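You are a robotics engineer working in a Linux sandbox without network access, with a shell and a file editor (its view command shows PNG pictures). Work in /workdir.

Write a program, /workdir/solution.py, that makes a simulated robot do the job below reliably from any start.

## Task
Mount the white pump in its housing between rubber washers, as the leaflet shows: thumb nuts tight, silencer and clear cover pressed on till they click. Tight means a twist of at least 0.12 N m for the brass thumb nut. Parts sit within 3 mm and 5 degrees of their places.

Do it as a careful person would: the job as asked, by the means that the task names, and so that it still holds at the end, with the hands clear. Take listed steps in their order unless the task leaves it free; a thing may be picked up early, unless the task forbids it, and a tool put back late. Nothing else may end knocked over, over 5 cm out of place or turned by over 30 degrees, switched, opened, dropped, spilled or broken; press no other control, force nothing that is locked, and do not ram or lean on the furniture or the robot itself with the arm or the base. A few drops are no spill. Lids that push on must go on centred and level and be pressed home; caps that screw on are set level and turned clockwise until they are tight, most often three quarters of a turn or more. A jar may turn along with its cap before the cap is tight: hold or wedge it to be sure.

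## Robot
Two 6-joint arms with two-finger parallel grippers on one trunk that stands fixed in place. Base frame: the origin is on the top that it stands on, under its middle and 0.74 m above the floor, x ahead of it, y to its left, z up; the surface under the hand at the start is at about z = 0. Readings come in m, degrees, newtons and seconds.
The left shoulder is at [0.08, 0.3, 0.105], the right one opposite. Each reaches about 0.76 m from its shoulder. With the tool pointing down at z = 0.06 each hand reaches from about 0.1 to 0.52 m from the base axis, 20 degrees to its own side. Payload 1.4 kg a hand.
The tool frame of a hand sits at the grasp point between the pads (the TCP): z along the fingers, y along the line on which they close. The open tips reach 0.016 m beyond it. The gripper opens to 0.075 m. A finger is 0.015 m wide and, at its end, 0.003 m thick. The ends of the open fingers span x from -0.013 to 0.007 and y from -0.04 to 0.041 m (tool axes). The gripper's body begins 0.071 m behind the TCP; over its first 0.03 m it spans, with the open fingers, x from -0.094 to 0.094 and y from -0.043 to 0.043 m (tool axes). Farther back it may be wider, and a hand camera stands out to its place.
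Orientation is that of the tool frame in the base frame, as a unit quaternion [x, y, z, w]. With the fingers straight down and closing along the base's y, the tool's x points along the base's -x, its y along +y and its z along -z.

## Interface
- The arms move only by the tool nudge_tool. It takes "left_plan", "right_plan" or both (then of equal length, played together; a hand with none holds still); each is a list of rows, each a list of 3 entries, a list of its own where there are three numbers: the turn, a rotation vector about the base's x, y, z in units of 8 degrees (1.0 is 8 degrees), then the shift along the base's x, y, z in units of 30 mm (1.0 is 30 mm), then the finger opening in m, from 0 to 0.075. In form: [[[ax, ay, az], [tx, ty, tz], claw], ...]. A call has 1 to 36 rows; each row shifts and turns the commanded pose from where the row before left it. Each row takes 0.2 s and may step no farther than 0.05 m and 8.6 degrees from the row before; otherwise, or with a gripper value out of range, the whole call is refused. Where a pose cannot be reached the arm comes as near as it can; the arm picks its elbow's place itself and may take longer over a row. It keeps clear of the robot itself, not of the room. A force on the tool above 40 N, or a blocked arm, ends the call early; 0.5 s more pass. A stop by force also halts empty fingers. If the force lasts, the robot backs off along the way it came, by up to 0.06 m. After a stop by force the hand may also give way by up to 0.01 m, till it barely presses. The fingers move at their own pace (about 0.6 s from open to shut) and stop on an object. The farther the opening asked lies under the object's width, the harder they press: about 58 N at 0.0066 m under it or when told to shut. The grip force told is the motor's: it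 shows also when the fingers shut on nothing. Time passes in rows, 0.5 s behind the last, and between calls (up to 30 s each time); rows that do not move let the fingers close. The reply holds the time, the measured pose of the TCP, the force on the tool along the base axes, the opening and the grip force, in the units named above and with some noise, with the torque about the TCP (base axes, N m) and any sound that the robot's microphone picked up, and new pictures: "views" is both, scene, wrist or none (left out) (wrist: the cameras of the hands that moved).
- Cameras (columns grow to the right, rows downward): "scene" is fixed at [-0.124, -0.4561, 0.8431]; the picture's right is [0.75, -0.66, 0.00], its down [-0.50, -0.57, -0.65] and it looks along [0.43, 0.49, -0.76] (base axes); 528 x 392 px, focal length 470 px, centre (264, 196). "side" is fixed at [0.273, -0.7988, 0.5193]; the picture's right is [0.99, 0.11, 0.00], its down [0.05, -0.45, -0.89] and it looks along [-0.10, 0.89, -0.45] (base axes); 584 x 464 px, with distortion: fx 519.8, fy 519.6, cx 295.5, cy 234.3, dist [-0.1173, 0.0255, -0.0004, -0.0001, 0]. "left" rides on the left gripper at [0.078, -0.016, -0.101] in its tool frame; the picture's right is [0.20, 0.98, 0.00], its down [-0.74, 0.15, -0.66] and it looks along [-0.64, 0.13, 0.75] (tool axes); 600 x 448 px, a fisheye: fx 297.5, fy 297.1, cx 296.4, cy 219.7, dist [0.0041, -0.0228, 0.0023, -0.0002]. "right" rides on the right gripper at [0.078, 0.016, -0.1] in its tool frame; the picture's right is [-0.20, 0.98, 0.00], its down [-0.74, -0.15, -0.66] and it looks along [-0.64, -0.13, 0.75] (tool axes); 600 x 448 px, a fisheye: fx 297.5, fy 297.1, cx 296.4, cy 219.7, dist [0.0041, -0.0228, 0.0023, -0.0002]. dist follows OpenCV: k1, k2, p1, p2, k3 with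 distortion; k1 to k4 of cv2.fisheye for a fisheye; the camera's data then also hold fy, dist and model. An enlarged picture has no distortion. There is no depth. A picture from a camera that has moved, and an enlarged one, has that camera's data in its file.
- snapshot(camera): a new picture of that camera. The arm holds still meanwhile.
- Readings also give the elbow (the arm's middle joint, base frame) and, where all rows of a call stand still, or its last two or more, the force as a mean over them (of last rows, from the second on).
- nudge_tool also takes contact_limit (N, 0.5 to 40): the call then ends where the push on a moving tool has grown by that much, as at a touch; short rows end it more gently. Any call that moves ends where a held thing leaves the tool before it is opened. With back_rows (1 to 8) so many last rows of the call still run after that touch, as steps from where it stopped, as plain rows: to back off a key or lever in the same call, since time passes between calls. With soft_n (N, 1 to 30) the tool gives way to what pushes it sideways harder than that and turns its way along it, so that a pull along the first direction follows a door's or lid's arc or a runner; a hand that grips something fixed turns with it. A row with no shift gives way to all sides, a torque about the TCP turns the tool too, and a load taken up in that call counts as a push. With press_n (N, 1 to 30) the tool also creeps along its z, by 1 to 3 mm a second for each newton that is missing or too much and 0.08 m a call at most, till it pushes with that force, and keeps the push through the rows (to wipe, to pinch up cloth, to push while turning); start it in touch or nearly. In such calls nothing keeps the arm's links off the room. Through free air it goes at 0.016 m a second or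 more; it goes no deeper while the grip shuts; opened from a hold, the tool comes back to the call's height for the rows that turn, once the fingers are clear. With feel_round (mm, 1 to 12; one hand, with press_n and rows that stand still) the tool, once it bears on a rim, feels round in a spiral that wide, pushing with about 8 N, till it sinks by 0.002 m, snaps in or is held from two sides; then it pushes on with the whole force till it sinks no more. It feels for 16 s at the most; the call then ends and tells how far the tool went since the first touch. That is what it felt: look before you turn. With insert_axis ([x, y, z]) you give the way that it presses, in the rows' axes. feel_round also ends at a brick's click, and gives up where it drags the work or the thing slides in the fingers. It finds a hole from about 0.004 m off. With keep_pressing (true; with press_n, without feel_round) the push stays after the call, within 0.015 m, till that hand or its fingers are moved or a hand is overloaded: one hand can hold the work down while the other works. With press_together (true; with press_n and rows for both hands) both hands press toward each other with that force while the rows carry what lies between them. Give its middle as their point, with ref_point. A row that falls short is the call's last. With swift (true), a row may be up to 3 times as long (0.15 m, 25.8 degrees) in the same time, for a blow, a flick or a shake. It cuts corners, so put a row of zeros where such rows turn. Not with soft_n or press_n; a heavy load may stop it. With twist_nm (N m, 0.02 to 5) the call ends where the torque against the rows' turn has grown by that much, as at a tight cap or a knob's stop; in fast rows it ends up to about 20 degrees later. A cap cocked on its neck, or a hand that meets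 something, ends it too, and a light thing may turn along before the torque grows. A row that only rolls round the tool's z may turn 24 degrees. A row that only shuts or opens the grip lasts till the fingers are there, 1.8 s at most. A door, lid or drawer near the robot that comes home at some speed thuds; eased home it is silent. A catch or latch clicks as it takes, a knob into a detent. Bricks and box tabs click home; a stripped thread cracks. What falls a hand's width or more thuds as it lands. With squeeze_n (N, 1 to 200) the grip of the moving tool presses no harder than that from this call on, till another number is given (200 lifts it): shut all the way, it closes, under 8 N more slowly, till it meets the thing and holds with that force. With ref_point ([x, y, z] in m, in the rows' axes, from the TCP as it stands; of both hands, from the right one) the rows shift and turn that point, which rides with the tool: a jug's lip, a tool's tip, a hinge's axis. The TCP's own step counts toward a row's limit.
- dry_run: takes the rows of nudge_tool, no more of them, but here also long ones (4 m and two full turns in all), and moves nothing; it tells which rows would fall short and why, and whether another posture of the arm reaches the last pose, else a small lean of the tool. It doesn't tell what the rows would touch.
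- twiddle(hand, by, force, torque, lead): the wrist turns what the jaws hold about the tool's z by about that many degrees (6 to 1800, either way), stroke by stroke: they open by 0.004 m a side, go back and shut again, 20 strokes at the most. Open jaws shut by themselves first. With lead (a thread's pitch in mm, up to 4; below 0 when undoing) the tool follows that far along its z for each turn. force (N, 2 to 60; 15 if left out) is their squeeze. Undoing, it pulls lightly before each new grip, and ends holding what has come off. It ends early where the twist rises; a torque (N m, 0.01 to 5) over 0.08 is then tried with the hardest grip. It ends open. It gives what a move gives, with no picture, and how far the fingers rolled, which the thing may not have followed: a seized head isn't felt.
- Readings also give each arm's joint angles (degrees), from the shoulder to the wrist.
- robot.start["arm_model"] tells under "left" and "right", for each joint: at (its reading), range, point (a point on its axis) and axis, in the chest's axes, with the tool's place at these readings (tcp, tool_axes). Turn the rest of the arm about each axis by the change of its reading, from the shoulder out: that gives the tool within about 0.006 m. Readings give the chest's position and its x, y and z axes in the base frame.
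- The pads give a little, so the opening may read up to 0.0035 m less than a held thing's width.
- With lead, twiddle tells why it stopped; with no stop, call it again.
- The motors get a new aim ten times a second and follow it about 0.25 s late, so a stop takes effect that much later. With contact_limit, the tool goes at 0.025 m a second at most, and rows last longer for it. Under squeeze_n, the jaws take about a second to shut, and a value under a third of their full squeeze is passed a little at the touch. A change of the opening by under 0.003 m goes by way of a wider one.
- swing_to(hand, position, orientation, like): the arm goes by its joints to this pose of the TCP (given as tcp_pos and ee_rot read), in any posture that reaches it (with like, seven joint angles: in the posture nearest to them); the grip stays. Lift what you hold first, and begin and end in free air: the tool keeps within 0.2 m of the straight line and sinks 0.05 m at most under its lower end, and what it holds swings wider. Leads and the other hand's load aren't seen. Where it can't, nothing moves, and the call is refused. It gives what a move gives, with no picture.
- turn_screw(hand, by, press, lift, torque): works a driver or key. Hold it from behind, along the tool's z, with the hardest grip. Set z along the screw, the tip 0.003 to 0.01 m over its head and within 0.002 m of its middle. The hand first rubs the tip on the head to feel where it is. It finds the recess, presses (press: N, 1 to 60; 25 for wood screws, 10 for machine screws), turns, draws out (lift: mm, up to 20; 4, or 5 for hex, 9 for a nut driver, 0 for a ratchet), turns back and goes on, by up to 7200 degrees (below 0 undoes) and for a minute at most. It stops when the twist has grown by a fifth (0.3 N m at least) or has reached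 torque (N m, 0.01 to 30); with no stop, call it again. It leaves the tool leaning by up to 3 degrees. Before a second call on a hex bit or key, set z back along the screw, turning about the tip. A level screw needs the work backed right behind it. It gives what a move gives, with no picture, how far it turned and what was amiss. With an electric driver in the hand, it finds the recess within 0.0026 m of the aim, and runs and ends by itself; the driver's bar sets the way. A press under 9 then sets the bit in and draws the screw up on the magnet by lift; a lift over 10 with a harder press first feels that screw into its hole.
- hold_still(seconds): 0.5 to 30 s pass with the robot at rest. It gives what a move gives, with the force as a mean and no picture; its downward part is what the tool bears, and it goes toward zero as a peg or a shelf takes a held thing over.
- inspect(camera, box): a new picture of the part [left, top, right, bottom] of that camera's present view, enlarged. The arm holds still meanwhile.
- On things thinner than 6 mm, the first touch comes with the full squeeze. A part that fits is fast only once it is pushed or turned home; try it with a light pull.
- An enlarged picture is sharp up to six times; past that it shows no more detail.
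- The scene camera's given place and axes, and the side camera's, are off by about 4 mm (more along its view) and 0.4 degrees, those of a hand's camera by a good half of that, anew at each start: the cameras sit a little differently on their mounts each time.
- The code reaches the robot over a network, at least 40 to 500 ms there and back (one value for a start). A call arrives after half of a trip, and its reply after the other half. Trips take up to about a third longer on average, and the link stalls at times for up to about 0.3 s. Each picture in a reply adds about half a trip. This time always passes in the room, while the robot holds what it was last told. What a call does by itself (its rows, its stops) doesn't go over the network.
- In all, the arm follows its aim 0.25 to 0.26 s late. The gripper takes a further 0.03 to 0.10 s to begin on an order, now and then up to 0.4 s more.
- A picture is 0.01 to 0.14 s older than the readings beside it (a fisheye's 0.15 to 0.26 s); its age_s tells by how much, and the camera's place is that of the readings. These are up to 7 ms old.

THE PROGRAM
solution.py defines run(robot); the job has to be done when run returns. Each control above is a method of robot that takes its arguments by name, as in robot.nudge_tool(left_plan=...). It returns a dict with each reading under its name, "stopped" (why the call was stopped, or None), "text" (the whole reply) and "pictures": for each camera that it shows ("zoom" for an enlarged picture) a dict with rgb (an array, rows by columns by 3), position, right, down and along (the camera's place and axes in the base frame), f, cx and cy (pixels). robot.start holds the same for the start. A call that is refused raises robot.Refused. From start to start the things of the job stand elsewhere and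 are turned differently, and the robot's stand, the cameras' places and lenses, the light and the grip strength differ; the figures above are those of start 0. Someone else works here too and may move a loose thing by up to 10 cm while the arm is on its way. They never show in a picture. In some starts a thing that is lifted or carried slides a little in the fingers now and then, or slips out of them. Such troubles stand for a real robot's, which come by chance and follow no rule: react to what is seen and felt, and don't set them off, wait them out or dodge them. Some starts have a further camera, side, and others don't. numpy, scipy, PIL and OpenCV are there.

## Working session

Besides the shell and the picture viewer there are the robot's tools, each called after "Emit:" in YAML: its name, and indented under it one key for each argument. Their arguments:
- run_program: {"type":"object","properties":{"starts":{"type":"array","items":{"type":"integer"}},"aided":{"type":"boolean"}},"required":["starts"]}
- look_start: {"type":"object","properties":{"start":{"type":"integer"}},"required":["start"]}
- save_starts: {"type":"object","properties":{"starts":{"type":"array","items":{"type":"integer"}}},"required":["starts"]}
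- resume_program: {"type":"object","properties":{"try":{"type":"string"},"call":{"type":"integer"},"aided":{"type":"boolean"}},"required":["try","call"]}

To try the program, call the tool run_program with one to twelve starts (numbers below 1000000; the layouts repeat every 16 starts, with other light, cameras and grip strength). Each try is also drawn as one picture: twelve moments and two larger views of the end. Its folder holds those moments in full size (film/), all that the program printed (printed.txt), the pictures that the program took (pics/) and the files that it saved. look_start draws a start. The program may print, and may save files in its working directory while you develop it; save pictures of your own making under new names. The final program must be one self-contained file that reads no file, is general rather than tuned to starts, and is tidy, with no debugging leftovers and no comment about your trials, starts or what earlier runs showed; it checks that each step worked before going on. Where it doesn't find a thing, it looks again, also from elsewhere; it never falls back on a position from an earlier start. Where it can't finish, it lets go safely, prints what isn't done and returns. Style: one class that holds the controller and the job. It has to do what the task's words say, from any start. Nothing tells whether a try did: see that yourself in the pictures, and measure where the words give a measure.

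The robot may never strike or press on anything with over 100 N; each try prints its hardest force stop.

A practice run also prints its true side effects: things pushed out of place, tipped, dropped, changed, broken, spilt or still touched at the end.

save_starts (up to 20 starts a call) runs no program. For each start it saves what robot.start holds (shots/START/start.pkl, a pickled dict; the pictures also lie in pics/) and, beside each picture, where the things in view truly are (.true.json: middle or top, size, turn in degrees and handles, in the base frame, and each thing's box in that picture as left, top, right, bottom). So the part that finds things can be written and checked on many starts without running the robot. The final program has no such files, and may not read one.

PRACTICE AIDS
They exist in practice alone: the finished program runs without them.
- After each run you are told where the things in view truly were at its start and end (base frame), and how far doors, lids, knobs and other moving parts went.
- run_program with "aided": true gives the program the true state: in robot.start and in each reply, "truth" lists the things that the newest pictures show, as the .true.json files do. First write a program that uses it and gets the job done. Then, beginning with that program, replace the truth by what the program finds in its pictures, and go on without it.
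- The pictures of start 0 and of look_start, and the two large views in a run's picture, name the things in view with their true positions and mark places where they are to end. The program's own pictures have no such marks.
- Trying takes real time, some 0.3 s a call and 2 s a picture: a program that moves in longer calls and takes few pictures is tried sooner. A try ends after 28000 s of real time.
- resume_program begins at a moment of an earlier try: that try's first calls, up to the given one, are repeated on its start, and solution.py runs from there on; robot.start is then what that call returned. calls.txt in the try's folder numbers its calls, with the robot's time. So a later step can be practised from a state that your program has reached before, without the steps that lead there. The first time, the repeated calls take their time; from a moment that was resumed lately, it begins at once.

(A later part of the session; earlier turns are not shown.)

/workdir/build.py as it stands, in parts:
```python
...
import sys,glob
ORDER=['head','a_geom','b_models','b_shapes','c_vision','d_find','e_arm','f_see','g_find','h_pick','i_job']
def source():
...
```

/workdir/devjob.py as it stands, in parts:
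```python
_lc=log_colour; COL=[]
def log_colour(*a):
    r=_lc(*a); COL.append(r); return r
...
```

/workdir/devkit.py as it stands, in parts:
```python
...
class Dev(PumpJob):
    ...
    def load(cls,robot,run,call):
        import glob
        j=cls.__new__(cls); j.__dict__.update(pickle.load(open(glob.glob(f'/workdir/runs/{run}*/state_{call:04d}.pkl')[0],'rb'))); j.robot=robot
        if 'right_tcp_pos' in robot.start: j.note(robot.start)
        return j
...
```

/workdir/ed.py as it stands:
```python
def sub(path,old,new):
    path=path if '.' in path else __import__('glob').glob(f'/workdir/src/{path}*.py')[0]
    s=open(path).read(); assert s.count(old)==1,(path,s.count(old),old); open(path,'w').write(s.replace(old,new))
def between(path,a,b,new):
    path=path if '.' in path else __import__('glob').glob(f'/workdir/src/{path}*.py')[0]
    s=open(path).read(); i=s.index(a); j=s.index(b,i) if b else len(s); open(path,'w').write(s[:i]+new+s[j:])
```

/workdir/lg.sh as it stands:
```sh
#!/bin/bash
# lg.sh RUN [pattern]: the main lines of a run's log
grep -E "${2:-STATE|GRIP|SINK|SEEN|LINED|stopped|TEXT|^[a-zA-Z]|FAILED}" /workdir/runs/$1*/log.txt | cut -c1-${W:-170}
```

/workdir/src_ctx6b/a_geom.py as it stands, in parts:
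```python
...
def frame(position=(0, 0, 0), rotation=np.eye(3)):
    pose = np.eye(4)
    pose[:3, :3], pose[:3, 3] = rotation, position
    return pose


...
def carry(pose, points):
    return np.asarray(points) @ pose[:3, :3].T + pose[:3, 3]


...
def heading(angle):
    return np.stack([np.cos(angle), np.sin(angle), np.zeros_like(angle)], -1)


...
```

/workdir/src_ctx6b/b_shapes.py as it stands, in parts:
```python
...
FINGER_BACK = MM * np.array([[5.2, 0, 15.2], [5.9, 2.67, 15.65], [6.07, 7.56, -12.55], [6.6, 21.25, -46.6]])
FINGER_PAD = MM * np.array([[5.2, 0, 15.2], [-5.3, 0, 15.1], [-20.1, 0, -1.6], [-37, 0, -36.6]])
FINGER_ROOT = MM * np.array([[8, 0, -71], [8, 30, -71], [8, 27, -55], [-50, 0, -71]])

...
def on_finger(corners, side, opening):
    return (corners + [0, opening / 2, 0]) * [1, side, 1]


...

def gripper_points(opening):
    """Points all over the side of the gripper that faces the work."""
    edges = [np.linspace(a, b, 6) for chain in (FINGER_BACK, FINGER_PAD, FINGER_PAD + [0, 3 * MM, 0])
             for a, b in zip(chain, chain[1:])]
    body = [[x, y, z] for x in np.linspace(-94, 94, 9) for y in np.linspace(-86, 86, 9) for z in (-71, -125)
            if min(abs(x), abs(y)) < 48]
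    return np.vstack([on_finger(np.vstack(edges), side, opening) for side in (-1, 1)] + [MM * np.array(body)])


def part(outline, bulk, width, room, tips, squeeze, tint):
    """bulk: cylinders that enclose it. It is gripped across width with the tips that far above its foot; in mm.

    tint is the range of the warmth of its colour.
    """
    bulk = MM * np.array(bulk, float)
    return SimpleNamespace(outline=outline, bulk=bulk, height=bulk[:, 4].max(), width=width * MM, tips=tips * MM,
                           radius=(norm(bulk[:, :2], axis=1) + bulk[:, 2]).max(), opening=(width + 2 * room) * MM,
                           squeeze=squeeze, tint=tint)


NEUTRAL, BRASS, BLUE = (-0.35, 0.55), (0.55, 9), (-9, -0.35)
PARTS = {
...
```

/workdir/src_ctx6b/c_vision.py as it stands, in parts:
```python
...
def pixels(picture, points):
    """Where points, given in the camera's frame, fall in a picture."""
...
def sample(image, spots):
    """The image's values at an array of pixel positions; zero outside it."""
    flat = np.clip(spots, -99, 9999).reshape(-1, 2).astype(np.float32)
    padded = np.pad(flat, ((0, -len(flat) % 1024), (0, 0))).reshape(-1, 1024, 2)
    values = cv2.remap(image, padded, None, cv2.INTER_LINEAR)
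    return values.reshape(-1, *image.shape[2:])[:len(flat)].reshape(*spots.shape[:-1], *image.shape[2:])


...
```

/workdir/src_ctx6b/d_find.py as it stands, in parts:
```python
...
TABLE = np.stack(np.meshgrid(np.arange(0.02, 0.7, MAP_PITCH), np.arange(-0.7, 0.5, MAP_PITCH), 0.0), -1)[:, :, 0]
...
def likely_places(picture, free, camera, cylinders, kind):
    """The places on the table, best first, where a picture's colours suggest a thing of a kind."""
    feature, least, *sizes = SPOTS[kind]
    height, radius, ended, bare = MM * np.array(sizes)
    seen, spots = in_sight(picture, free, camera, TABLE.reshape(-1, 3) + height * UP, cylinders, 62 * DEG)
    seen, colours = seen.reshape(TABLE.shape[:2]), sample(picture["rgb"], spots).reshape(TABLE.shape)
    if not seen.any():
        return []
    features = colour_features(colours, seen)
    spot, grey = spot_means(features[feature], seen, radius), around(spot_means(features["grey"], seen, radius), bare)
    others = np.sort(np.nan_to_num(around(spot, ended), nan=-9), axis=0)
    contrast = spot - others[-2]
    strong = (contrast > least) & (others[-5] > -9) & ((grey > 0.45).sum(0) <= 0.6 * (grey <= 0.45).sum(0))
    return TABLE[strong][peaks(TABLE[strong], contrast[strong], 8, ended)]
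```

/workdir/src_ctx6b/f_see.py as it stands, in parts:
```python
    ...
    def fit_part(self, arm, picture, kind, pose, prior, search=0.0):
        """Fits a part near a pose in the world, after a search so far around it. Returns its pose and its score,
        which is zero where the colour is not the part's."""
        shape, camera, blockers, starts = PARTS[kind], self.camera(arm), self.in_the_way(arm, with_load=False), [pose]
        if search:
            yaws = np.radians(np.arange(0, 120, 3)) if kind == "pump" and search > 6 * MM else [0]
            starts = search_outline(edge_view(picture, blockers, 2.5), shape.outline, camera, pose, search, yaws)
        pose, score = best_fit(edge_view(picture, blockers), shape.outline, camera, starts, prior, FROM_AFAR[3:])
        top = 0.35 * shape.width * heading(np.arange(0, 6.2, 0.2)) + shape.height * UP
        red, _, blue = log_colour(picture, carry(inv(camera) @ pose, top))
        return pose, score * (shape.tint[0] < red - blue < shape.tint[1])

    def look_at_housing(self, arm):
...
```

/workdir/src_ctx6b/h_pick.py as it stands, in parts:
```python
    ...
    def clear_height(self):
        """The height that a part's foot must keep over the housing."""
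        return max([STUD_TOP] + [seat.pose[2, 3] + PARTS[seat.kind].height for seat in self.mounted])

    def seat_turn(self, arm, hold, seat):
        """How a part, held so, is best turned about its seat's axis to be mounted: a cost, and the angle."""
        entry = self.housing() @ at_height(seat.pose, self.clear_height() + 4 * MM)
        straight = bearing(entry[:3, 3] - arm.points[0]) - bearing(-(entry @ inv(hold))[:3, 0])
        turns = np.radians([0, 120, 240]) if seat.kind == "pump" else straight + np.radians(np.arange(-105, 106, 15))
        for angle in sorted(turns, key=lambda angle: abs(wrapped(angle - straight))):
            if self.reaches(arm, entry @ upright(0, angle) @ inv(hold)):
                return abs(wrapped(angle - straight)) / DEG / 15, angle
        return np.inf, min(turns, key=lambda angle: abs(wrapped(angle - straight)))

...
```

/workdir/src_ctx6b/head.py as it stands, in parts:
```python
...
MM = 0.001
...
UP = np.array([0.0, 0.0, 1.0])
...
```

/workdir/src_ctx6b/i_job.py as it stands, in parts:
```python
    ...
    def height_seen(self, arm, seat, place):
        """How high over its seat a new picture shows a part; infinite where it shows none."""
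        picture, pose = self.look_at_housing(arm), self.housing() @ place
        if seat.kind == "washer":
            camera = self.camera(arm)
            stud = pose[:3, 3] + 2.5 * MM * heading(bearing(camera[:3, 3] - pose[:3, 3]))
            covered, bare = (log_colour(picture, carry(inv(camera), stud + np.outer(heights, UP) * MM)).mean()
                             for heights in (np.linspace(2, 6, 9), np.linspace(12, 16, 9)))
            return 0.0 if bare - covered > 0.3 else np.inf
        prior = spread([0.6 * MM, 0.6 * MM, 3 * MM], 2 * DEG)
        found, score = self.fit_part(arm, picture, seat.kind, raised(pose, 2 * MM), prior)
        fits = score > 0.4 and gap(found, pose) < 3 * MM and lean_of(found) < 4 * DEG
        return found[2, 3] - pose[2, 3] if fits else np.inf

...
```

```bash
cd /workdir && cat devkit.py tally.py sinks.py; ls runs
```

```text
import pickle, time, traceback, os
np.set_printoptions(linewidth=200, suppress=True, precision=2)
def _pack(r):
    d={k:v for k,v in r.items() if k!='pictures'}
    d['pictures']={c:{**p,'rgb':cv2.imencode('.png',p['rgb'])[1]} for c,p in r.get('pictures',{}).items()}
    return d
def _unpack(r):
    return {**r,'pictures':{c:{**p,'rgb':cv2.imdecode(p['rgb'],1)} for c,p in r['pictures'].items()}}
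class Recorder:
    def __init__(s,robot): s._r=robot; s.start=robot.start; s.Refused=robot.Refused; s.log=[('start',{},_pack(robot.start))]; s.pics=0
    def __getattr__(s,name):
        def call(**kw):
            try: r=getattr(s._r,name)(**kw)
            except s.Refused as e: s.log.append((name,kw,str(e))); print('REFUSED',name,e); raise
            s.log.append((name,kw,_pack(r))); s.pics+=len(r.get('pictures',{}))
            if r.get('stopped'): print(f'  #{len(s.log)-1} {name} stopped:',r['stopped'])
            for line in r.get('text','').split('\n'):
                if line and not line.startswith(('left_','right_','chest','t:','stopped')) and 'joints allow' not in line and name not in('inspect','snapshot') and 'every row' not in line: print(f'  #{len(s.log)-1} TEXT',line[:150])
            return r
        return call
    def save(s): pickle.dump(s.log,open('log.pkl','wb'))
import builtins
def _logprint(*a):
    s=' '.join(map(str,a))
    with open('log.txt','a') as f: f.write(s+'\n')
    if not s.startswith(('#',' ')): builtins.print(s[:200])
class EndOfLog(BaseException): pass
class Replay:
    class Refused(Exception): pass
    def __init__(s,path,stop=None): s.L=pickle.load(open(path,'rb')); s.start=_unpack(s.L[0][2]); s.log=[0]; s.stop=stop or len(s.L); s.pics=0
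    def __getattr__(s,name):
        def call(**kw):
            i=len(s.log)
            if i>=s.stop or s.L[i][0]!=name: raise EndOfLog(i)
            s.log.append(0)
            if isinstance(s.L[i][2],str): raise s.Refused(s.L[i][2])
            return _unpack(s.L[i][2])
        return call
    def save(s): pass
def overlay(view,outline,pose,size=400,text=''):
    sp=drawn(view,outline,pose)[1]
    if not len(sp): sp=np.array([[0,0],[600,600.]])
    lo,hi=sp.min(0).clip(0,600),sp.max(0).clip(0,600); c=(lo+hi)/2; w=max((hi-lo).max()*.62,20); sc=size/2/w
    M=np.array([[sc,0,size/2-c[0]*sc],[0,sc,size/2-c[1]*sc]])
    im=cv2.warpAffine((255*(view['rgb'][:,:,::-1]/255.)**.7).astype(np.uint8),M,(size,size),flags=cv2.INTER_CUBIC)
    for u,fr in zip(np.clip(sp*sc+M[:,2],-999,9999),sample(view['free'],sp)): cv2.circle(im,tuple(np.round(u*16).astype(int)),12,(0,0,255) if fr>.5 else (255,128,0),-1,cv2.LINE_AA,4)
    cv2.putText(im,text,(3,13),0,.45,(0,255,0),1,cv2.LINE_AA); return im
FITS=[]; _fit=fit_outline
def fit_outline(view,outline,pose_of,*a,**k):
    f=_fit(view,outline,pose_of,*a,**k); FITS.append((f.score,view,outline,pose_of(f.step),f)); return f
def mm(v): return np.round(np.asarray(v)*1000,1)
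def st(s): return f'{mm(s[:3])}mm {np.round(np.degrees(s[3:]),1)}deg'
class Dev(PumpJob):
    out='.'
    base=0
    def n(self): return self.base+len(self.robot.log)-1
    def dump(self,tag=''):
        d={k:v for k,v in self.__dict__.items() if k!='robot'}; d['base']=self.n(); pickle.dump(d,open(f'{self.out}/state_{self.n():04d}.pkl','wb')); print(f'#{self.n()} STATE',tag)
    @classmethod
    def load(cls,robot,run,call):
        import glob
        j=cls.__new__(cls); j.__dict__.update(pickle.load(open(glob.glob(f'/workdir/runs/{run}*/state_{call:04d}.pkl')[0],'rb'))); j.robot=robot
        if 'right_tcp_pos' in robot.start: j.note(robot.start)
        return j
    def shot(self,tag):
        if FITS:
            sc,v,o,T,f=max(FITS,key=lambda x:x[0]); os.makedirs(self.out+'/fit',exist_ok=True)
            cv2.imwrite(f'{self.out}/fit/{self.n():04d}_{tag}.jpg',overlay(v,o,T,text=f'{self.n()} {tag} {sc:.2f} {f.shown:.2f}')); k=len(FITS); FITS.clear(); return f'{sc:.2f}/{f.shown:.2f}'+(f' x{k}' if k>1 else '')
    def calibrate_camera(self,arm):
        r=super().calibrate_camera(arm); del FITS[:-1]; print(f'#{self.n()} mount',arm.hand,self.shot('fingers'),st(step_between(arm.told_mount,arm.mount))); return r
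    def fit_housing(self,arm,picture):
        a=inv(self.housing())@self.pose(arm); r=super().fit_housing(arm,picture)
        print(f'#{self.n()} housing',arm.hand,self.shot('housing'),st(step_between(a,inv(self.housing())@self.pose(arm))),'' if r else 'FAILED'); return r
    def fit_part(self,arm,picture,kind,pose,*a,**k):
        r=super().fit_part(arm,picture,kind,pose,*a,**k); print(f'#{self.n()} {kind}',self.shot(kind),'at',mm(r[0][:3,3]),'moved',st(step_between(pose,r[0]))); return r
    def settle(self,arm,goal,*a,**k):
        n=self.n(); super().settle(arm,goal,*a,**k); print(f'#{self.n()} settle x{self.n()-n}',st(step_between(goal,self.pose(arm))))
def run(robot):
    rec=robot if isinstance(robot,Replay) else Recorder(robot); t=time.time()
    if rec is not robot: globals()['print']=_logprint
    try: main(rec)
    except Exception: traceback.print_exc(); print(traceback.format_exc())
    finally: rec.save(); print('calls',len(rec.log),'pics',rec.pics,'real',round(time.time()-t),'cpu',round(time.process_time()))
"""stat.py RUN...: per try: catches, line-up calls, out-of-reach events, dry runs"""
import sys,glob,re
for run in sys.argv[1:]:
  for f in sorted(glob.glob(f'/workdir/runs/{run}*/log.txt')):
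    s=open(f).read(); lined=[int(x) for x in re.findall(r'LINED x(\d+)',s)]; held=s.count('HELD')
    dry=sum(map(int,re.findall(r'dry runs (\d+)',s))); t=re.findall(r't=(\d+)',s)
    print(f.split('/')[-2],'held',held,'lineups',len(lined),'mean calls %.1f'%(sum(lined)/max(1,len(lined))),'oor',s.count('out of reach'),'dry',dry,'strokes',s.count(' stroke '),'t',t[-1],'OK' if 'is mounted' in s else 'FAIL','|',
          '; '.join(l.split(': ',1)[1][:38] for l in s.split('\n') if re.match(r'(mount|tighten|find|calib|a view|Stopped)',l))[:150])
import sys,glob,re,pickle,numpy as np,os
from scipy.spatial.transform import Rotation as R
np.set_printoptions(linewidth=200,suppress=True,precision=2)
def slim(d):
    f=d+'/slim.pkl'
    if not os.path.exists(f):
        L=pickle.load(open(d+'/log.pkl','rb'))
        pickle.dump([(n,k,r if isinstance(r,str) else {a:b for a,b in r.items() if a!='pictures'}) for n,k,r in L],open(f,'wb'))
    return pickle.load(open(f,'rb'))
if __name__=='__main__':
  rows=[]
  for run in sys.argv[1:]:
    for d in sorted(glob.glob(f'/workdir/runs/{run}*')):
        L=slim(d); lined=None
        for l in open(d+'/log.txt'):
            m=re.match(r'#\d+ GRIP (\w+).*\] (\w+) yaw',l)
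            if m: kind,hand=m[1],m[2]
            m=re.match(r'#\d+ LINED x\d+ \[(.*?)\]',l)
            if m: lined=np.array(m[1].split(),float); k=0
            m=re.match(r'#(\d+) SINK to ([-\d.]+): z ([-\d.]+) \[(.*?)\]',l)
            if m and lined is not None and float(m[2])>0:
                r=L[int(m[1])][2]; x=-R.from_quat(r[hand+'_ee_rot']).as_matrix()[:2,0]; x/=np.linalg.norm(x); B=np.array([x,[-x[1],x[0]]])
                e=np.array(m[4].split(),float); rows.append((kind,hand,k,float(m[2]),float(m[3]),*(B@e[:2]),*(B@lined[:2]),lined[2],d[-11:],int(m[1]))); k+=1
  for kind in('washer','pump','nut'):
    for hand in('left','right'):
        A=np.array([r[3:10] for r in rows if r[0]==kind and r[1]==hand and r[2]==0])
        if not len(A): continue
        ok=A[:,1]<84.9
        print(kind,hand,'first sinks',len(A),'caught',(~ok).sum(),'| in: mean',A[ok,2:4].mean(0),'sd',A[ok,2:4].std(0),'z',A[ok,1].mean().round(1),A[ok,1].std().round(1),A[ok,1].min(),'| caught mean',A[~ok,1:4].mean(0) if (~ok).any() else '','lined z',A[:,6].mean().round(1),A[:,6].std().round(1))
  for r in rows:
    if r[2]==0 and r[0] in('washer','pump','nut') and r[4]>=84.9 and r[10][-2:] not in('42','58'): print(r[0],r[1],np.array(r[4:10]),r[10:])
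002_start2
003_start2
004_start2
005_start2
006_start2
007_start2
008_start13
008_start3
009_start0
010_start0
011_start0
012_start0
013_start0
014_start0
015_start0
016_start0
017_start3
018_start0
019_start0
020_start29
020_start30
021_start18
021_start19
021_start23
021_start27
022_start33
022_start36
022_start37
022_start38
022_start40
022_start41
022_start42
022_start44
022_start45
022_start46
022_start47
022_start48
023_start42
023_start49
023_start50
023_start51
023_start52
023_start53
023_start54
023_start55
023_start56
023_start57
023_start58
023_start59
024_start59
025_start58
026_start58
027_start58
```

```bash
cd /workdir && grep -l "slipped" runs/*/printed.txt runs/*/log.txt 2>/dev/null; grep -h "slipped" runs/*/printed.txt runs/*/log.txt 2>/dev/null | head; python tally.py 023; ls runs/023_start59 | head -50; ls runs/02[4-7]*
```

```text
runs/023_start59/printed.txt
runs/023_start59/log.txt
mount a nut: the nut slipped out of the fingers
mount a nut: the nut slipped out of the fingers
023_start42 held 13 lineups 19 mean calls 11.4 oor 1 dry 9 strokes 33 t 1034 OK | the washer does not go on
023_start49 held 12 lineups 14 mean calls 6.3 oor 1 dry 22 strokes 33 t 832 OK | 
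023_start50 held 9 lineups 9 mean calls 7.8 oor 0 dry 1 strokes 0 t 364 FAIL | no hand can take the nut to its place.
023_start51 held 12 lineups 13 mean calls 5.8 oor 3 dry 173 strokes 33 t 1082 OK | the fingers do not get about the silen
023_start52 held 12 lineups 12 mean calls 5.5 oor 0 dry 3 strokes 34 t 936 OK | 
023_start53 held 12 lineups 12 mean calls 6.2 oor 0 dry 7 strokes 33 t 764 OK | the cover is not where it was
023_start54 held 12 lineups 12 mean calls 5.8 oor 0 dry 6 strokes 33 t 814 OK | 
023_start55 held 12 lineups 13 mean calls 6.5 oor 0 dry 6 strokes 33 t 782 OK | 
023_start56 held 12 lineups 12 mean calls 5.9 oor 0 dry 54 strokes 33 t 717 OK | 
023_start57 held 12 lineups 17 mean calls 7.8 oor 0 dry 13 strokes 33 t 877 OK | 
023_start58 held 13 lineups 17 mean calls 6.9 oor 4 dry 11 strokes 33 t 977 OK | the washer does not go on; the fingers do not get about the washe
023_start59 held 11 lineups 10 mean calls 5.3 oor 0 dry 42 strokes 162 t 1874 FAIL | the pump is not where it was; the nut slipped out of the fingers; the nut does not get tight; the nut does not get tight; the nut does not get tight; 
calls.txt
film
film.png
fit
log.pkl
log.txt
pics
printed.txt
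slim.pkl
solution.py
state_0000.pkl
state_0001.pkl
state_0002.pkl
state_0023.pkl
state_0050.pkl
state_0099.pkl
state_0119.pkl
state_0139.pkl
state_0168.pkl
state_0193.pkl
state_0212.pkl
state_0236.pkl
state_0255.pkl
state_0284.pkl
state_0323.pkl
state_0368.pkl
state_0407.pkl
state_0864.pkl
runs/024_start59:
calls.txt
film
film.png
log.pkl
log.txt
pics
printed.txt
solution.py

runs/025_start58:
calls.txt
film
film.png
fit
log.pkl
log.txt
pics
printed.txt
solution.py

runs/026_start58:
calls.txt
film
film.png
log.pkl
log.txt
pics
printed.txt
solution.py

runs/027_start58:
calls.txt
film
film.png
log.pkl
log.txt
pics
printed.txt
solution.py
```

```bash
cd /workdir && cat x12.py; cat x11.py | head -60; cat shots/0/pics/*scene*.true.json | head -120
```

```text
def main(robot):
    j=Job.load(robot,'023_start58',2); arm=j.arms[0]; side=robot.snapshot(camera='side')['pictures']['side']
    for yaw,tilt,op in ((0,0,.03),(0,0,.075),(90,0,.03),(90,-25,.075),(-90,0,.03),(-90,25,.075),(45,0,.03)):
        arm.opening=op; j.go(arm,frame([.33,-.36,.13],tool_axes(yaw*DEG,tilt*DEG))); j.set_opening(arm,op,4)
        c=pixels(side,carry(inv(camera_pose(side))@j.pose(arm),[[-.01,0,-.06]]))[0]
        robot.inspect(camera='side',box=[int(v) for v in (*(c-125).clip(0),*np.minimum(c+125,side['rgb'].shape[1::-1]))])
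def main(robot):
    j=Job.load(robot,'023_start58',42); seat=SEATS[0]; arm=j.fetch(seat)
    place0=seat.pose@upright(0,j.seat_turn(arm,arm.held.pose,seat)[1]); arm.strain=STILL
    j.travel(arm,j.tool_for(arm,place0,j.clear_height()+0.014))
    def z(): return j.held_pose(arm)[2,3]
    def twist(place):
        base=j.pose(arm)@arm.held.pose; path=[]; q=arm.joints
        for a in (7,14,7,0,-7,-14,-7,0):
            q=j.solve(arm,base@upright(0,a*DEG)@inv(arm.held.pose),q)[0]; path.append(q)
        j.drive(arm,path)
    def stir(place):
        r=5*MM*heading(np.radians(np.arange(0,361,30))); pts=np.vstack([[0,0,0],r,[0,0,0]])
        j.play(arm,[np.r_[d,0,0,0] for d in np.diff(pts,axis=0)]+[STILL])
    def feel(place):
        j.ease(arm); j.play(arm,[STILL]*2,press_n=4,feel_round=3,insert_axis=[0,0,-1])
    for rad in (1.5,2.5):
      for ang in (0,90,180,270):
        for f in (twist,stir,feel):
            place=frame(rad*MM*heading((ang+40)*DEG))@place0
            try:
                j.line_up(arm,place,seat.entry+3.5*MM); z1=j.sink(arm,place,seat.entry-0.01); e=j.held_pose(arm)[:2,3]-place0[:2,3]; t=j.t()
                if z1>seat.entry-4*MM: f(place)
                print('RES',rad,ang,f.__name__,'first',mm(z1),mm(e),'then',mm(z()),mm(j.held_pose(arm)[:2,3]-place0[:2,3]),'w',arm.width,'dt',round(j.t()-t,1),st(step_between(frame((0,0,0),np.diag([-1.,1,-1])),arm.held.pose)))
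                j.ease(arm); j.lift(arm,max(8*MM,seat.entry+7*MM-z()))
            except Setback as s:
                print('SETBACK',s)
                if not arm.held: return
                arm.strain=STILL; j.lift(arm,max(8*MM,seat.entry+7*MM-z()))
{"time_s": 0.0, "things": [{"name": "thick rubber washer", "centre": [0.292, 0.201, 0.01], "size": [0.019, 0.019, 0.009], "yaw": -112.0, "tilt": 0, "foot_top_z": [0.005, 0.014], "box": [206, 179, 214, 187]}, {"name": "thick rubber washer", "centre": [0.276, 0.162, 0.01], "size": [0.019, 0.019, 0.009], "yaw": -112.0, "tilt": 0, "foot_top_z": [0.005, 0.014], "box": [210, 191, 219, 200]}, {"name": "thick rubber washer", "centre": [0.26, 0.123, 0.01], "size": [0.019, 0.019, 0.009], "yaw": -112.0, "tilt": 0, "foot_top_z": [0.005, 0.014], "box": [215, 204, 223, 213]}, {"name": "thick rubber washer", "centre": [0.331, 0.185, 0.01], "size": [0.019, 0.019, 0.009], "yaw": -112.0, "tilt": 0, "foot_top_z": [0.005, 0.014], "box": [223, 175, 231, 183]}, {"name": "thick rubber washer", "centre": [0.314, 0.146, 0.01], "size": [0.019, 0.019, 0.009], "yaw": -112.0, "tilt": 0, "foot_top_z": [0.005, 0.014], "box": [227, 187, 236, 195]}, {"name": "thick rubber washer", "centre": [0.298, 0.107, 0.01], "size": [0.019, 0.019, 0.009], "yaw": -112.0, "tilt": 0, "foot_top_z": [0.005, 0.014], "box": [233, 200, 241, 208]}, {"name": "white pump", "centre": [0.443, 0.236, 0.012], "size": [0.093, 0.084, 0.024], "yaw": -65.0, "tilt": 0, "foot_top_z": [0.0, 0.024], "box": [226, 139, 260, 164]}, {"name": "brass thumb nut", "centre": [0.148, -0.051, 0.006], "size": [0.018, 0.018, 0.012], "yaw": -119.0, "tilt": 0, "foot_top_z": [0.0, 0.012], "box": [224, 283, 233, 294]}, {"name": "brass thumb nut", "centre": [0.189, -0.22, 0.006], "size": [0.018, 0.018, 0.012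], "yaw": -72.0, "tilt": 0, "foot_top_z": [0.0, 0.012]}, {"name": "brass thumb nut", "centre": [0.172, -0.174, 0.006], "size": [0.018, 0.018, 0.012], "yaw": -70.0, "tilt": 0, "foot_top_z": [0.0, 0.012], "box": [275, 318, 284, 329]}, {"name": "blue silencer", "centre": [0.148, -0.232, 0.008], "size": [0.016, 0.016, 0.016], "yaw": -144.0, "tilt": 0, "foot_top_z": [0.0, 0.016]}, {"name": "clear pump cover", "centre": [0.377, -0.216, 0.036], "size": [0.127, 0.127, 0.072], "yaw": 46.0, "tilt": 0, "foot_top_z": [0.0, 0.073], "box": [368, 288, 397, 306]}, {"name": "yellow washer carrier", "centre": [0.295, 0.154, 0.006], "size": [0.14, 0.1, 0.011], "yaw": -112.0, "tilt": 0, "foot_top_z": [0.0, 0.011], "box": [196, 170, 252, 223]}, {"name": "black pump housing", "centre": [0.32, -0.02, 0.056], "size": [0.128, 0.128, 0.064], "yaw": -90.0, "tilt": 0, "foot_top_z": [0.024, 0.089], "box": [252, 198, 312, 247]}, {"name": "leaflet", "centre": [0.614, -0.02, 0.133], "size": [0.42, 0.193, 0.265], "yaw": -90.0, "tilt": 0, "foot_top_z": [0.0, 0.265], "box": [282, 33, 496, 199]}]}
```

```bash
cd /workdir && grep -h RES runs/025_start58/log.txt | cut -c1-150; python sinks.py 023 2>&1 | cut -c1-190 | head -40; ./lg.sh 023_start59 "GRIP nut|HELD|slipped|LOOK|FOUND|TEXT" | tail -22
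```

```text
RES 1.5 0 twist first 87.7 [-1.8 -1.4] then 87.1 [-1.5 -0.7] w 0.0169 dt 2.7 [ 1.2 -0.  19.2]mm [-0.3 -0.1 66.4]deg
RES 1.5 0 stir first 87.2 [-0.8 -0.3] then 78.1 [-0.3 -0.8] w 0.0169 dt 3.9 [ 1.2  0.  19.2]mm [-0.2 -0.  66.4]deg
RES 1.5 0 feel first 87.9 [-2.8 -2.4] then 85.6 [-5.1 -5. ] w 0.0169 dt 19.4 [ 1.1 -0.  19.4]mm [-0.2  0.1 66.4]deg
RES 1.5 90 twist first 86.3 [-0.2  0.1] then 81.1 [-0.5  0. ] w 0.0169 dt 2.7 [ 0.8  0.  19.3]mm [-0.3 -0.1 66.4]deg
RES 1.5 90 stir first 86.9 [-1.8  0.6] then 78.2 [-1.6  0.3] w 0.0169 dt 3.8 [ 0.9  0.  19.2]mm [-0.4 -0.3 66.4]deg
RES 1.5 90 feel first 87.4 [-3.9 -1.8] then 85.0 [-5.6 -3.3] w 0.0169 dt 19.4 [ 0.9  0.1 19.2]mm [-0.5 -0.5 66.4]deg
RES 1.5 180 twist first 81.9 [-1.2 -0.7] then 81.9 [-1.2 -0.7] w 0.0169 dt 0.0 [ 0.8 -0.1 19.1]mm [-0.7 -0.7 66.4]deg
RES 1.5 180 stir first 87.4 [-1.9 -1.7] then 87.6 [-1.1 -2. ] w 0.0169 dt 3.9 [ 0.9  0.1 19.1]mm [-0.8 -1.  66.4]deg
RES 1.5 180 feel first 88.5 [-0.6 -0.1] then 59.0 [-0.4 -0.1] w 0.0169 dt 9.5 [ 0.8  0.  19. ]mm [-1.1 -1.4 66.4]deg
RES 1.5 270 twist first 89.0 [ 2.8 -1.2] then 89.1 [5.8 2.2] w 0.0169 dt 2.7 [ 0.8  0.1 19. ]mm [-1.2 -1.5 66.4]deg
RES 1.5 270 stir first 84.0 [ 0.8 -0.3] then 84.0 [ 0.8 -0.3] w 0.0169 dt 0.0 [ 0.8  0.1 19. ]mm [-1.2 -1.6 66.4]deg
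RES 1.5 270 feel first 87.5 [3.4 1. ] then 56.0 [2.4 0.3] w 0.017 dt 20.9 [ 0.8  0.  19. ]mm [-1.4 -1.9 66.4]deg
RES 2.5 0 twist first 88.4 [2.8 2.4] then 88.7 [3.4 4.9] w 0.0169 dt 2.6 [ 0.6 -0.1 19. ]mm [-1.3 -1.6 66.4]deg
RES 2.5 0 stir first 81.8 [0.9 0.8] then 81.8 [0.9 0.8] w 0.0169 dt 0.0 [ 0.6 -0.1 19.1]mm [-1.3 -1.6 66.4]deg
RES 2.5 0 feel first 87.4 [6.4 6.7] then 84.8 [6.9 5.2] w 0.0169 dt 18.9 [ 0.5 -0.1 19.2]mm [-1.2 -1.3 66.4]deg
RES 2.5 90 twist first 87.5 [-2.1  2.3] then 78.1 [-1.8  2. ] w 0.0169 dt 2.6 [ 0.6 -0.1 19.3]mm [-1.  -1.1 66.4]deg
RES 2.5 90 stir first 86.4 [3.8 3.9] then 78.8 [3.7 2.8] w 0.0169 dt 3.7 [ 0.3 -0.1 19.4]mm [-0.8 -0.7 66.4]deg
RES 2.5 90 feel first 87.1 [-2.5  0.1] then 57.1 [-0.4  0.7] w 0.0169 dt 12.7 [ 0.4 -0.1 19.5]mm [-0.7 -0.5 66.4]deg
RES 2.5 180 twist first 86.6 [-4.7 -3.5] then 86.6 [-4.7 -3. ] w 0.0169 dt 2.6 [ 0.3 -0.2 19.5]mm [-0.6 -0.2 66.4]deg
RES 2.5 180 stir first 86.8 [-2.4 -3.3] then 86.8 [-2.5 -3.2] w 0.0169 dt 3.8 [ 0.3 -0.2 19.5]mm [-0.5 -0.1 66.4]deg
RES 2.5 180 feel first 86.6 [-3.  -3.6] then 84.0 [-4.5 -5.1] w 0.0169 dt 19.4 [ 0.2 -0.2 19.6]mm [-0.4  0.1 66.4]deg
RES 2.5 270 twist first 86.2 [-0.8 -3.2] then 86.1 [-1.5 -4.3] w 0.0169 dt 2.7 [ 0.2 -0.2 19.5]mm [-0.4  0.  66.4]deg
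RES 2.5 270 stir first 86.3 [-0.5 -4.3] then 86.1 [ 0.3 -3.3] w 0.0169 dt 3.7 [ 0.2 -0.2 19.4]mm [-0.4 -0.  66.4]deg
RES 2.5 270 feel first 85.6 [-1.6 -4.5] then 83.7 [-4.5 -5.8] w 0.0169 dt 19.1 [ 0.2 -0.2 19.4]mm [-0.5 -0.  66.4]deg
washer left first sinks 46 caught 8 | in: mean [-0.1   0.18] sd [0.57 0.53] z 78.6 2.5 73.0 | caught mean [86.93  0.05 -0.31] lined z -0.3 1.2
washer right first sinks 47 caught 24 | in: mean [0.26 0.  ] sd [0.54 0.37] z 80.2 2.1 76.8 | caught mean [86.91 -0.9  -0.2 ] lined z -0.5 1.3
pump left first sinks 11 caught 0 | in: mean [0.04 0.36] sd [0.31 0.54] z 78.6 2.7 72.9 | caught mean  lined z -0.9 1.2
pump right first sinks 1 caught 0 | in: mean [ 1.61 -0.55] sd [0. 0.] z 79.6 0.0 79.6 | caught mean  lined z 0.0 0.0
nut left first sinks 3 caught 0 | in: mean [-0.26  0.18] sd [0.44 0.44] z 83.9 0.4 83.3 | caught mean  lined z -0.8 1.4
nut right first sinks 32 caught 1 | in: mean [ 0.6  -0.05] sd [0.55 0.58] z 83.7 0.6 80.9 | caught mean [85.1   0.53  0.3 ] lined z -0.4 1.1
washer left [86.2   0.14 -0.01 -0.07 -0.07  0.5 ] ('023_start49', 71)
washer left [87.4  -1.06 -0.09  0.07  0.21 -0.3 ] ('023_start49', 99)
washer left [88.5   0.    0.   -0.12  0.16 -2.3 ] ('023_start49', 129)
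washer left [87.   -0.21  0.21  0.64 -0.49  0.  ] ('023_start49', 204)
washer left [86.6  -0.22 -0.83  0.29 -0.45  0.2 ] ('023_start50', 94)
washer left [86.7   0.21 -0.75  0.33 -0.23  1.2 ] ('023_start50', 191)
washer right [87.9   0.97  1.29 -0.07 -0.07  0.2 ] ('023_start51', 76)
washer right [85.8   0.31  0.39 -0.67  0.28 -2.1 ] ('023_start53', 180)
washer left [86.5   0.72 -0.89  0.1  -0.2  -0.9 ] ('023_start53', 204)
washer right [86.6   0.47  0.53  0.17  0.27 -0.7 ] ('023_start55', 130)
washer right [86.    0.69 -0.2  -0.51 -0.17 -0.1 ] ('023_start55', 141)
washer right [87.4   1.05 -0.95 -0.38 -0.32 -0.  ] ('023_start55', 233)
nut right [85.1   0.53  0.3  -0.14  0.01 -0.8 ] ('023_start55', 309)
washer right [86.4  -0.11 -0.17 -0.53  0.09  1.4 ] ('023_start56', 157)
washer right [86.7   0.55  0.86  0.06  0.5  -0.2 ] ('023_start56', 183)
washer right [88.1  -1.37 -0.41 -0.52 -0.46  0.8 ] ('023_start57', 85)
washer right [85.4   0.67 -0.61  0.59 -0.68 -1.7 ] ('023_start57', 207)
washer right [86.    0.48 -0.24 -0.06  0.22  1.3 ] ('023_start57', 220)
washer right [86.4  -0.22 -0.2   0.27 -0.16 -0.6 ] ('023_start57', 233)
washer right [85.9   0.56 -0.03 -0.34  0.23 -0.5 ] ('023_start57', 242)
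#154 HELD w 0.0347 [-1.   0.1 21.1]mm [  0.2  -0.8 -39.2]deg
  #169 TEXT left hand would fall short: row 12 (row 12: the arm would meet the robot's body; short by 0.022 m and 0.0 degrees; no clear posture reaches the last p
  #170 TEXT left hand would fall short: row 12 (row 12: the arm would meet the robot's body; short by 0.033 m and 0.0 degrees; no clear posture reaches the last p
  #172 TEXT left hand would fall short: row 12 (row 12: the arm would meet the robot's body; short by 0.03 m and 0.0 degrees; no clear posture reaches the last po
  #173 TEXT left hand would fall short: row 12 (row 12: the arm would meet the robot's body; short by 0.037 m and 0.0 degrees; no clear posture reaches the last p
#181 HELD w 0.017 [ 0.6 -0.  16.8]mm [  0.1  -0.1 -26.4]deg
#202 HELD w 0.0173 [-1.   0.1 16.8]mm [ -0.1  -0.5 -22.2]deg
  #213 TEXT left hand would fall short: row 10 (row 10: the arm would meet the robot's body; short by 0.044 m and 0.0 degrees; no clear posture reaches the last p
  #214 TEXT left hand would fall short: row 9, 10 (row 9: the arm would meet the robot's body; short by 0.008 m and 0.0 degrees; no clear posture reaches the last
#224 HELD w 0.0179 [-1.5  0.  17.7]mm [ -0.4   0.  -12.9]deg
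#236 GRIP nut [178.6 -93.7   1.6] left yaw -73 tilt 2 dry runs 0
#244 HELD w 0.017 [-0.9 -0.1 17.7]mm [ -1.    2.5 -73.5]deg
#256 GRIP nut [ 197.7 -149.9    1.5] right yaw 47 tilt 0 dry runs 1
#265 HELD w 0.0166 [-0.  -0.1 16.7]mm [ 0.6  0.7 47.4]deg
#284 GRIP nut [ 314.2 -212.1    2.5] right yaw 19 tilt 0 dry runs 0
#294 HELD w 0.0162 [-2.3 -0.1 18.1]mm [ 0.3  0.6 18.8]deg
mount a nut: the nut slipped out of the fingers
#301 LOOK right [ 368.7 -299.9  161.3] 45 zooms 3 lacking {'nut': 1}
#304 LOOK right [ 286.5 -218.5  159.4] -25 zooms 1 lacking {}
   FOUND sil[ 270 -172    1] cov[ 440 -223    0] nut[ 311 -197    1]
#304 GRIP nut [ 310.6 -197.1    0.8] right yaw 22 tilt 0 dry runs 0
#312 HELD w 0.016 [ 0.6 -0.2 18.9]mm [ 0.9  0.9 22. ]deg
```

```bash
cd /workdir && python - <<'E'
import json,glob,numpy as np
X={}
for f in glob.glob('shots/*/pics/*scene*.true.json')+glob.glob('shots/*/pics/*side*.true.json'):
    for t in json.load(open(f))['things']: X.setdefault(t['name'],[]).append(t['centre'])
for k,v in X.items(): v=np.array(v); print(k,v.min(0),v.max(0))
E
python - <<'E'
import sys; sys.path.insert(0,'/workdir')
from ed import *
sub('d_','''    strong = (contrast > least) & (others[-5] > -9) & ((grey > 0.45).sum(0) <= 0.6 * (grey <= 0.45).sum(0))
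''','''    on_table = (others[-5] > -9) & ((grey > 0.45).sum(0) <= 0.6 * (grey <= 0.45).sum(0)) & (TABLE[..., 0] < 0.62)
    strong = (contrast > least) & on_table
''')
sub('b_shapes','NEUTRAL, BRASS, BLUE = (-0.35, 0.55), (0.55, 9), (-9, -0.35)','NEUTRAL, BRASS, BLUE = (-0.35, 0.55), (0.8, 9), (-9, -0.35)')
between('c_','def log_colour','', '''def log_colours(picture, points):
    """The logarithms of the colours at some points in the camera's frame."""
    return np.log(sample(picture["rgb"], pixels(picture, points)) + 6.0)
''')
sub('f_','''        top = 0.35 * shape.width * heading(np.arange(0, 6.2, 0.2)) + shape.height * UP
        red, _, blue = log_colour(picture, carry(inv(camera) @ pose, top))
        return pose, score * (shape.tint[0] < red - blue < shape.tint[1])
''','''        inside = 0.35 * shape.width * heading(np.arange(0, 6.2, 0.2)) + shape.height * UP * [[[0.1]], [[1]]]
        warmth = log_colours(picture, carry(inv(camera) @ pose, inside)) @ [1, 0, -1]
        return pose, score * (np.mean((shape.tint[0] < warmth) & (warmth < shape.tint[1])) > 0.35)
''')
sub('i_','''            covered, bare = (log_colour(picture, carry(inv(camera), stud + np.outer(heights, UP) * MM)).mean()
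''','''            covered, bare = (np.median(log_colours(picture, carry(inv(camera), stud + np.outer(heights, UP) * MM)))
''')
sub('b_shapes','''FINGER_ROOT =''','''FINGER_RIB = MM * np.array([[-5.3, 3, 15.1], [-25, 8, -6], [-42, 14, -24], [-61, 19, -38], [-95, 21, -43]])
FINGER_ROOT =''')
between('b_shapes','def gripper_points','def part(','''def gripper_points(opening):
    """Points all over the side of the gripper that faces the work: fingers, body, camera and wrist."""
    edges = [np.linspace(a, b, 6) for chain in (FINGER_BACK, FINGER_PAD, FINGER_RIB) for a, b in zip(chain, chain[1:])]
    body = list(product(np.linspace(-94, 8, 6), np.linspace(-43, 43, 5), [-71]))
    body += product((66, 92), (-28, 0, 28), (-103, -125))
    wrist = 146 * heading(np.radians(np.arange(90, 271, 15))) - 132 * UP
    return np.vstack([on_finger(np.vstack(edges), side, opening) for side in (-1, 1)] + [MM * np.vstack([body, wrist])])


''')
sub('h_','self.clear_height() + 4 * MM)','self.clear_height() + 9 * MM)')
E
grep -n "log_colour" src/*.py devjob.py
```

```text
thick rubber washer [ 0.128 -0.106  0.01 ] [0.336 0.257 0.01 ]
white pump [ 0.336 -0.018  0.012] [0.538 0.322 0.012]
brass thumb nut [ 0.119 -0.515  0.006] [ 0.371 -0.03   0.006]
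blue silencer [ 0.114 -0.436  0.008] [ 0.388 -0.174  0.008]
clear pump cover [ 0.355 -0.5    0.036] [ 0.435 -0.202  0.036]
yellow washer carrier [ 0.169 -0.061  0.006] [0.307 0.21  0.006]
black pump housing [ 0.32  -0.22   0.056] [0.32  0.03  0.056]
leaflet [ 0.596 -0.279  0.133] [0.619 0.03  0.133]
src/c_vision.py:149:def log_colours(picture, points):
src/f_see.py:97:        warmth = log_colours(picture, carry(inv(camera) @ pose, inside)) @ [1, 0, -1]
src/i_job.py:80:            covered, bare = (np.median(log_colours(picture, carry(inv(camera), stud + np.outer(heights, UP) * MM)))
devjob.py:1:_lc=log_colour; COL=[]
devjob.py:2:def log_colour(*a):
```

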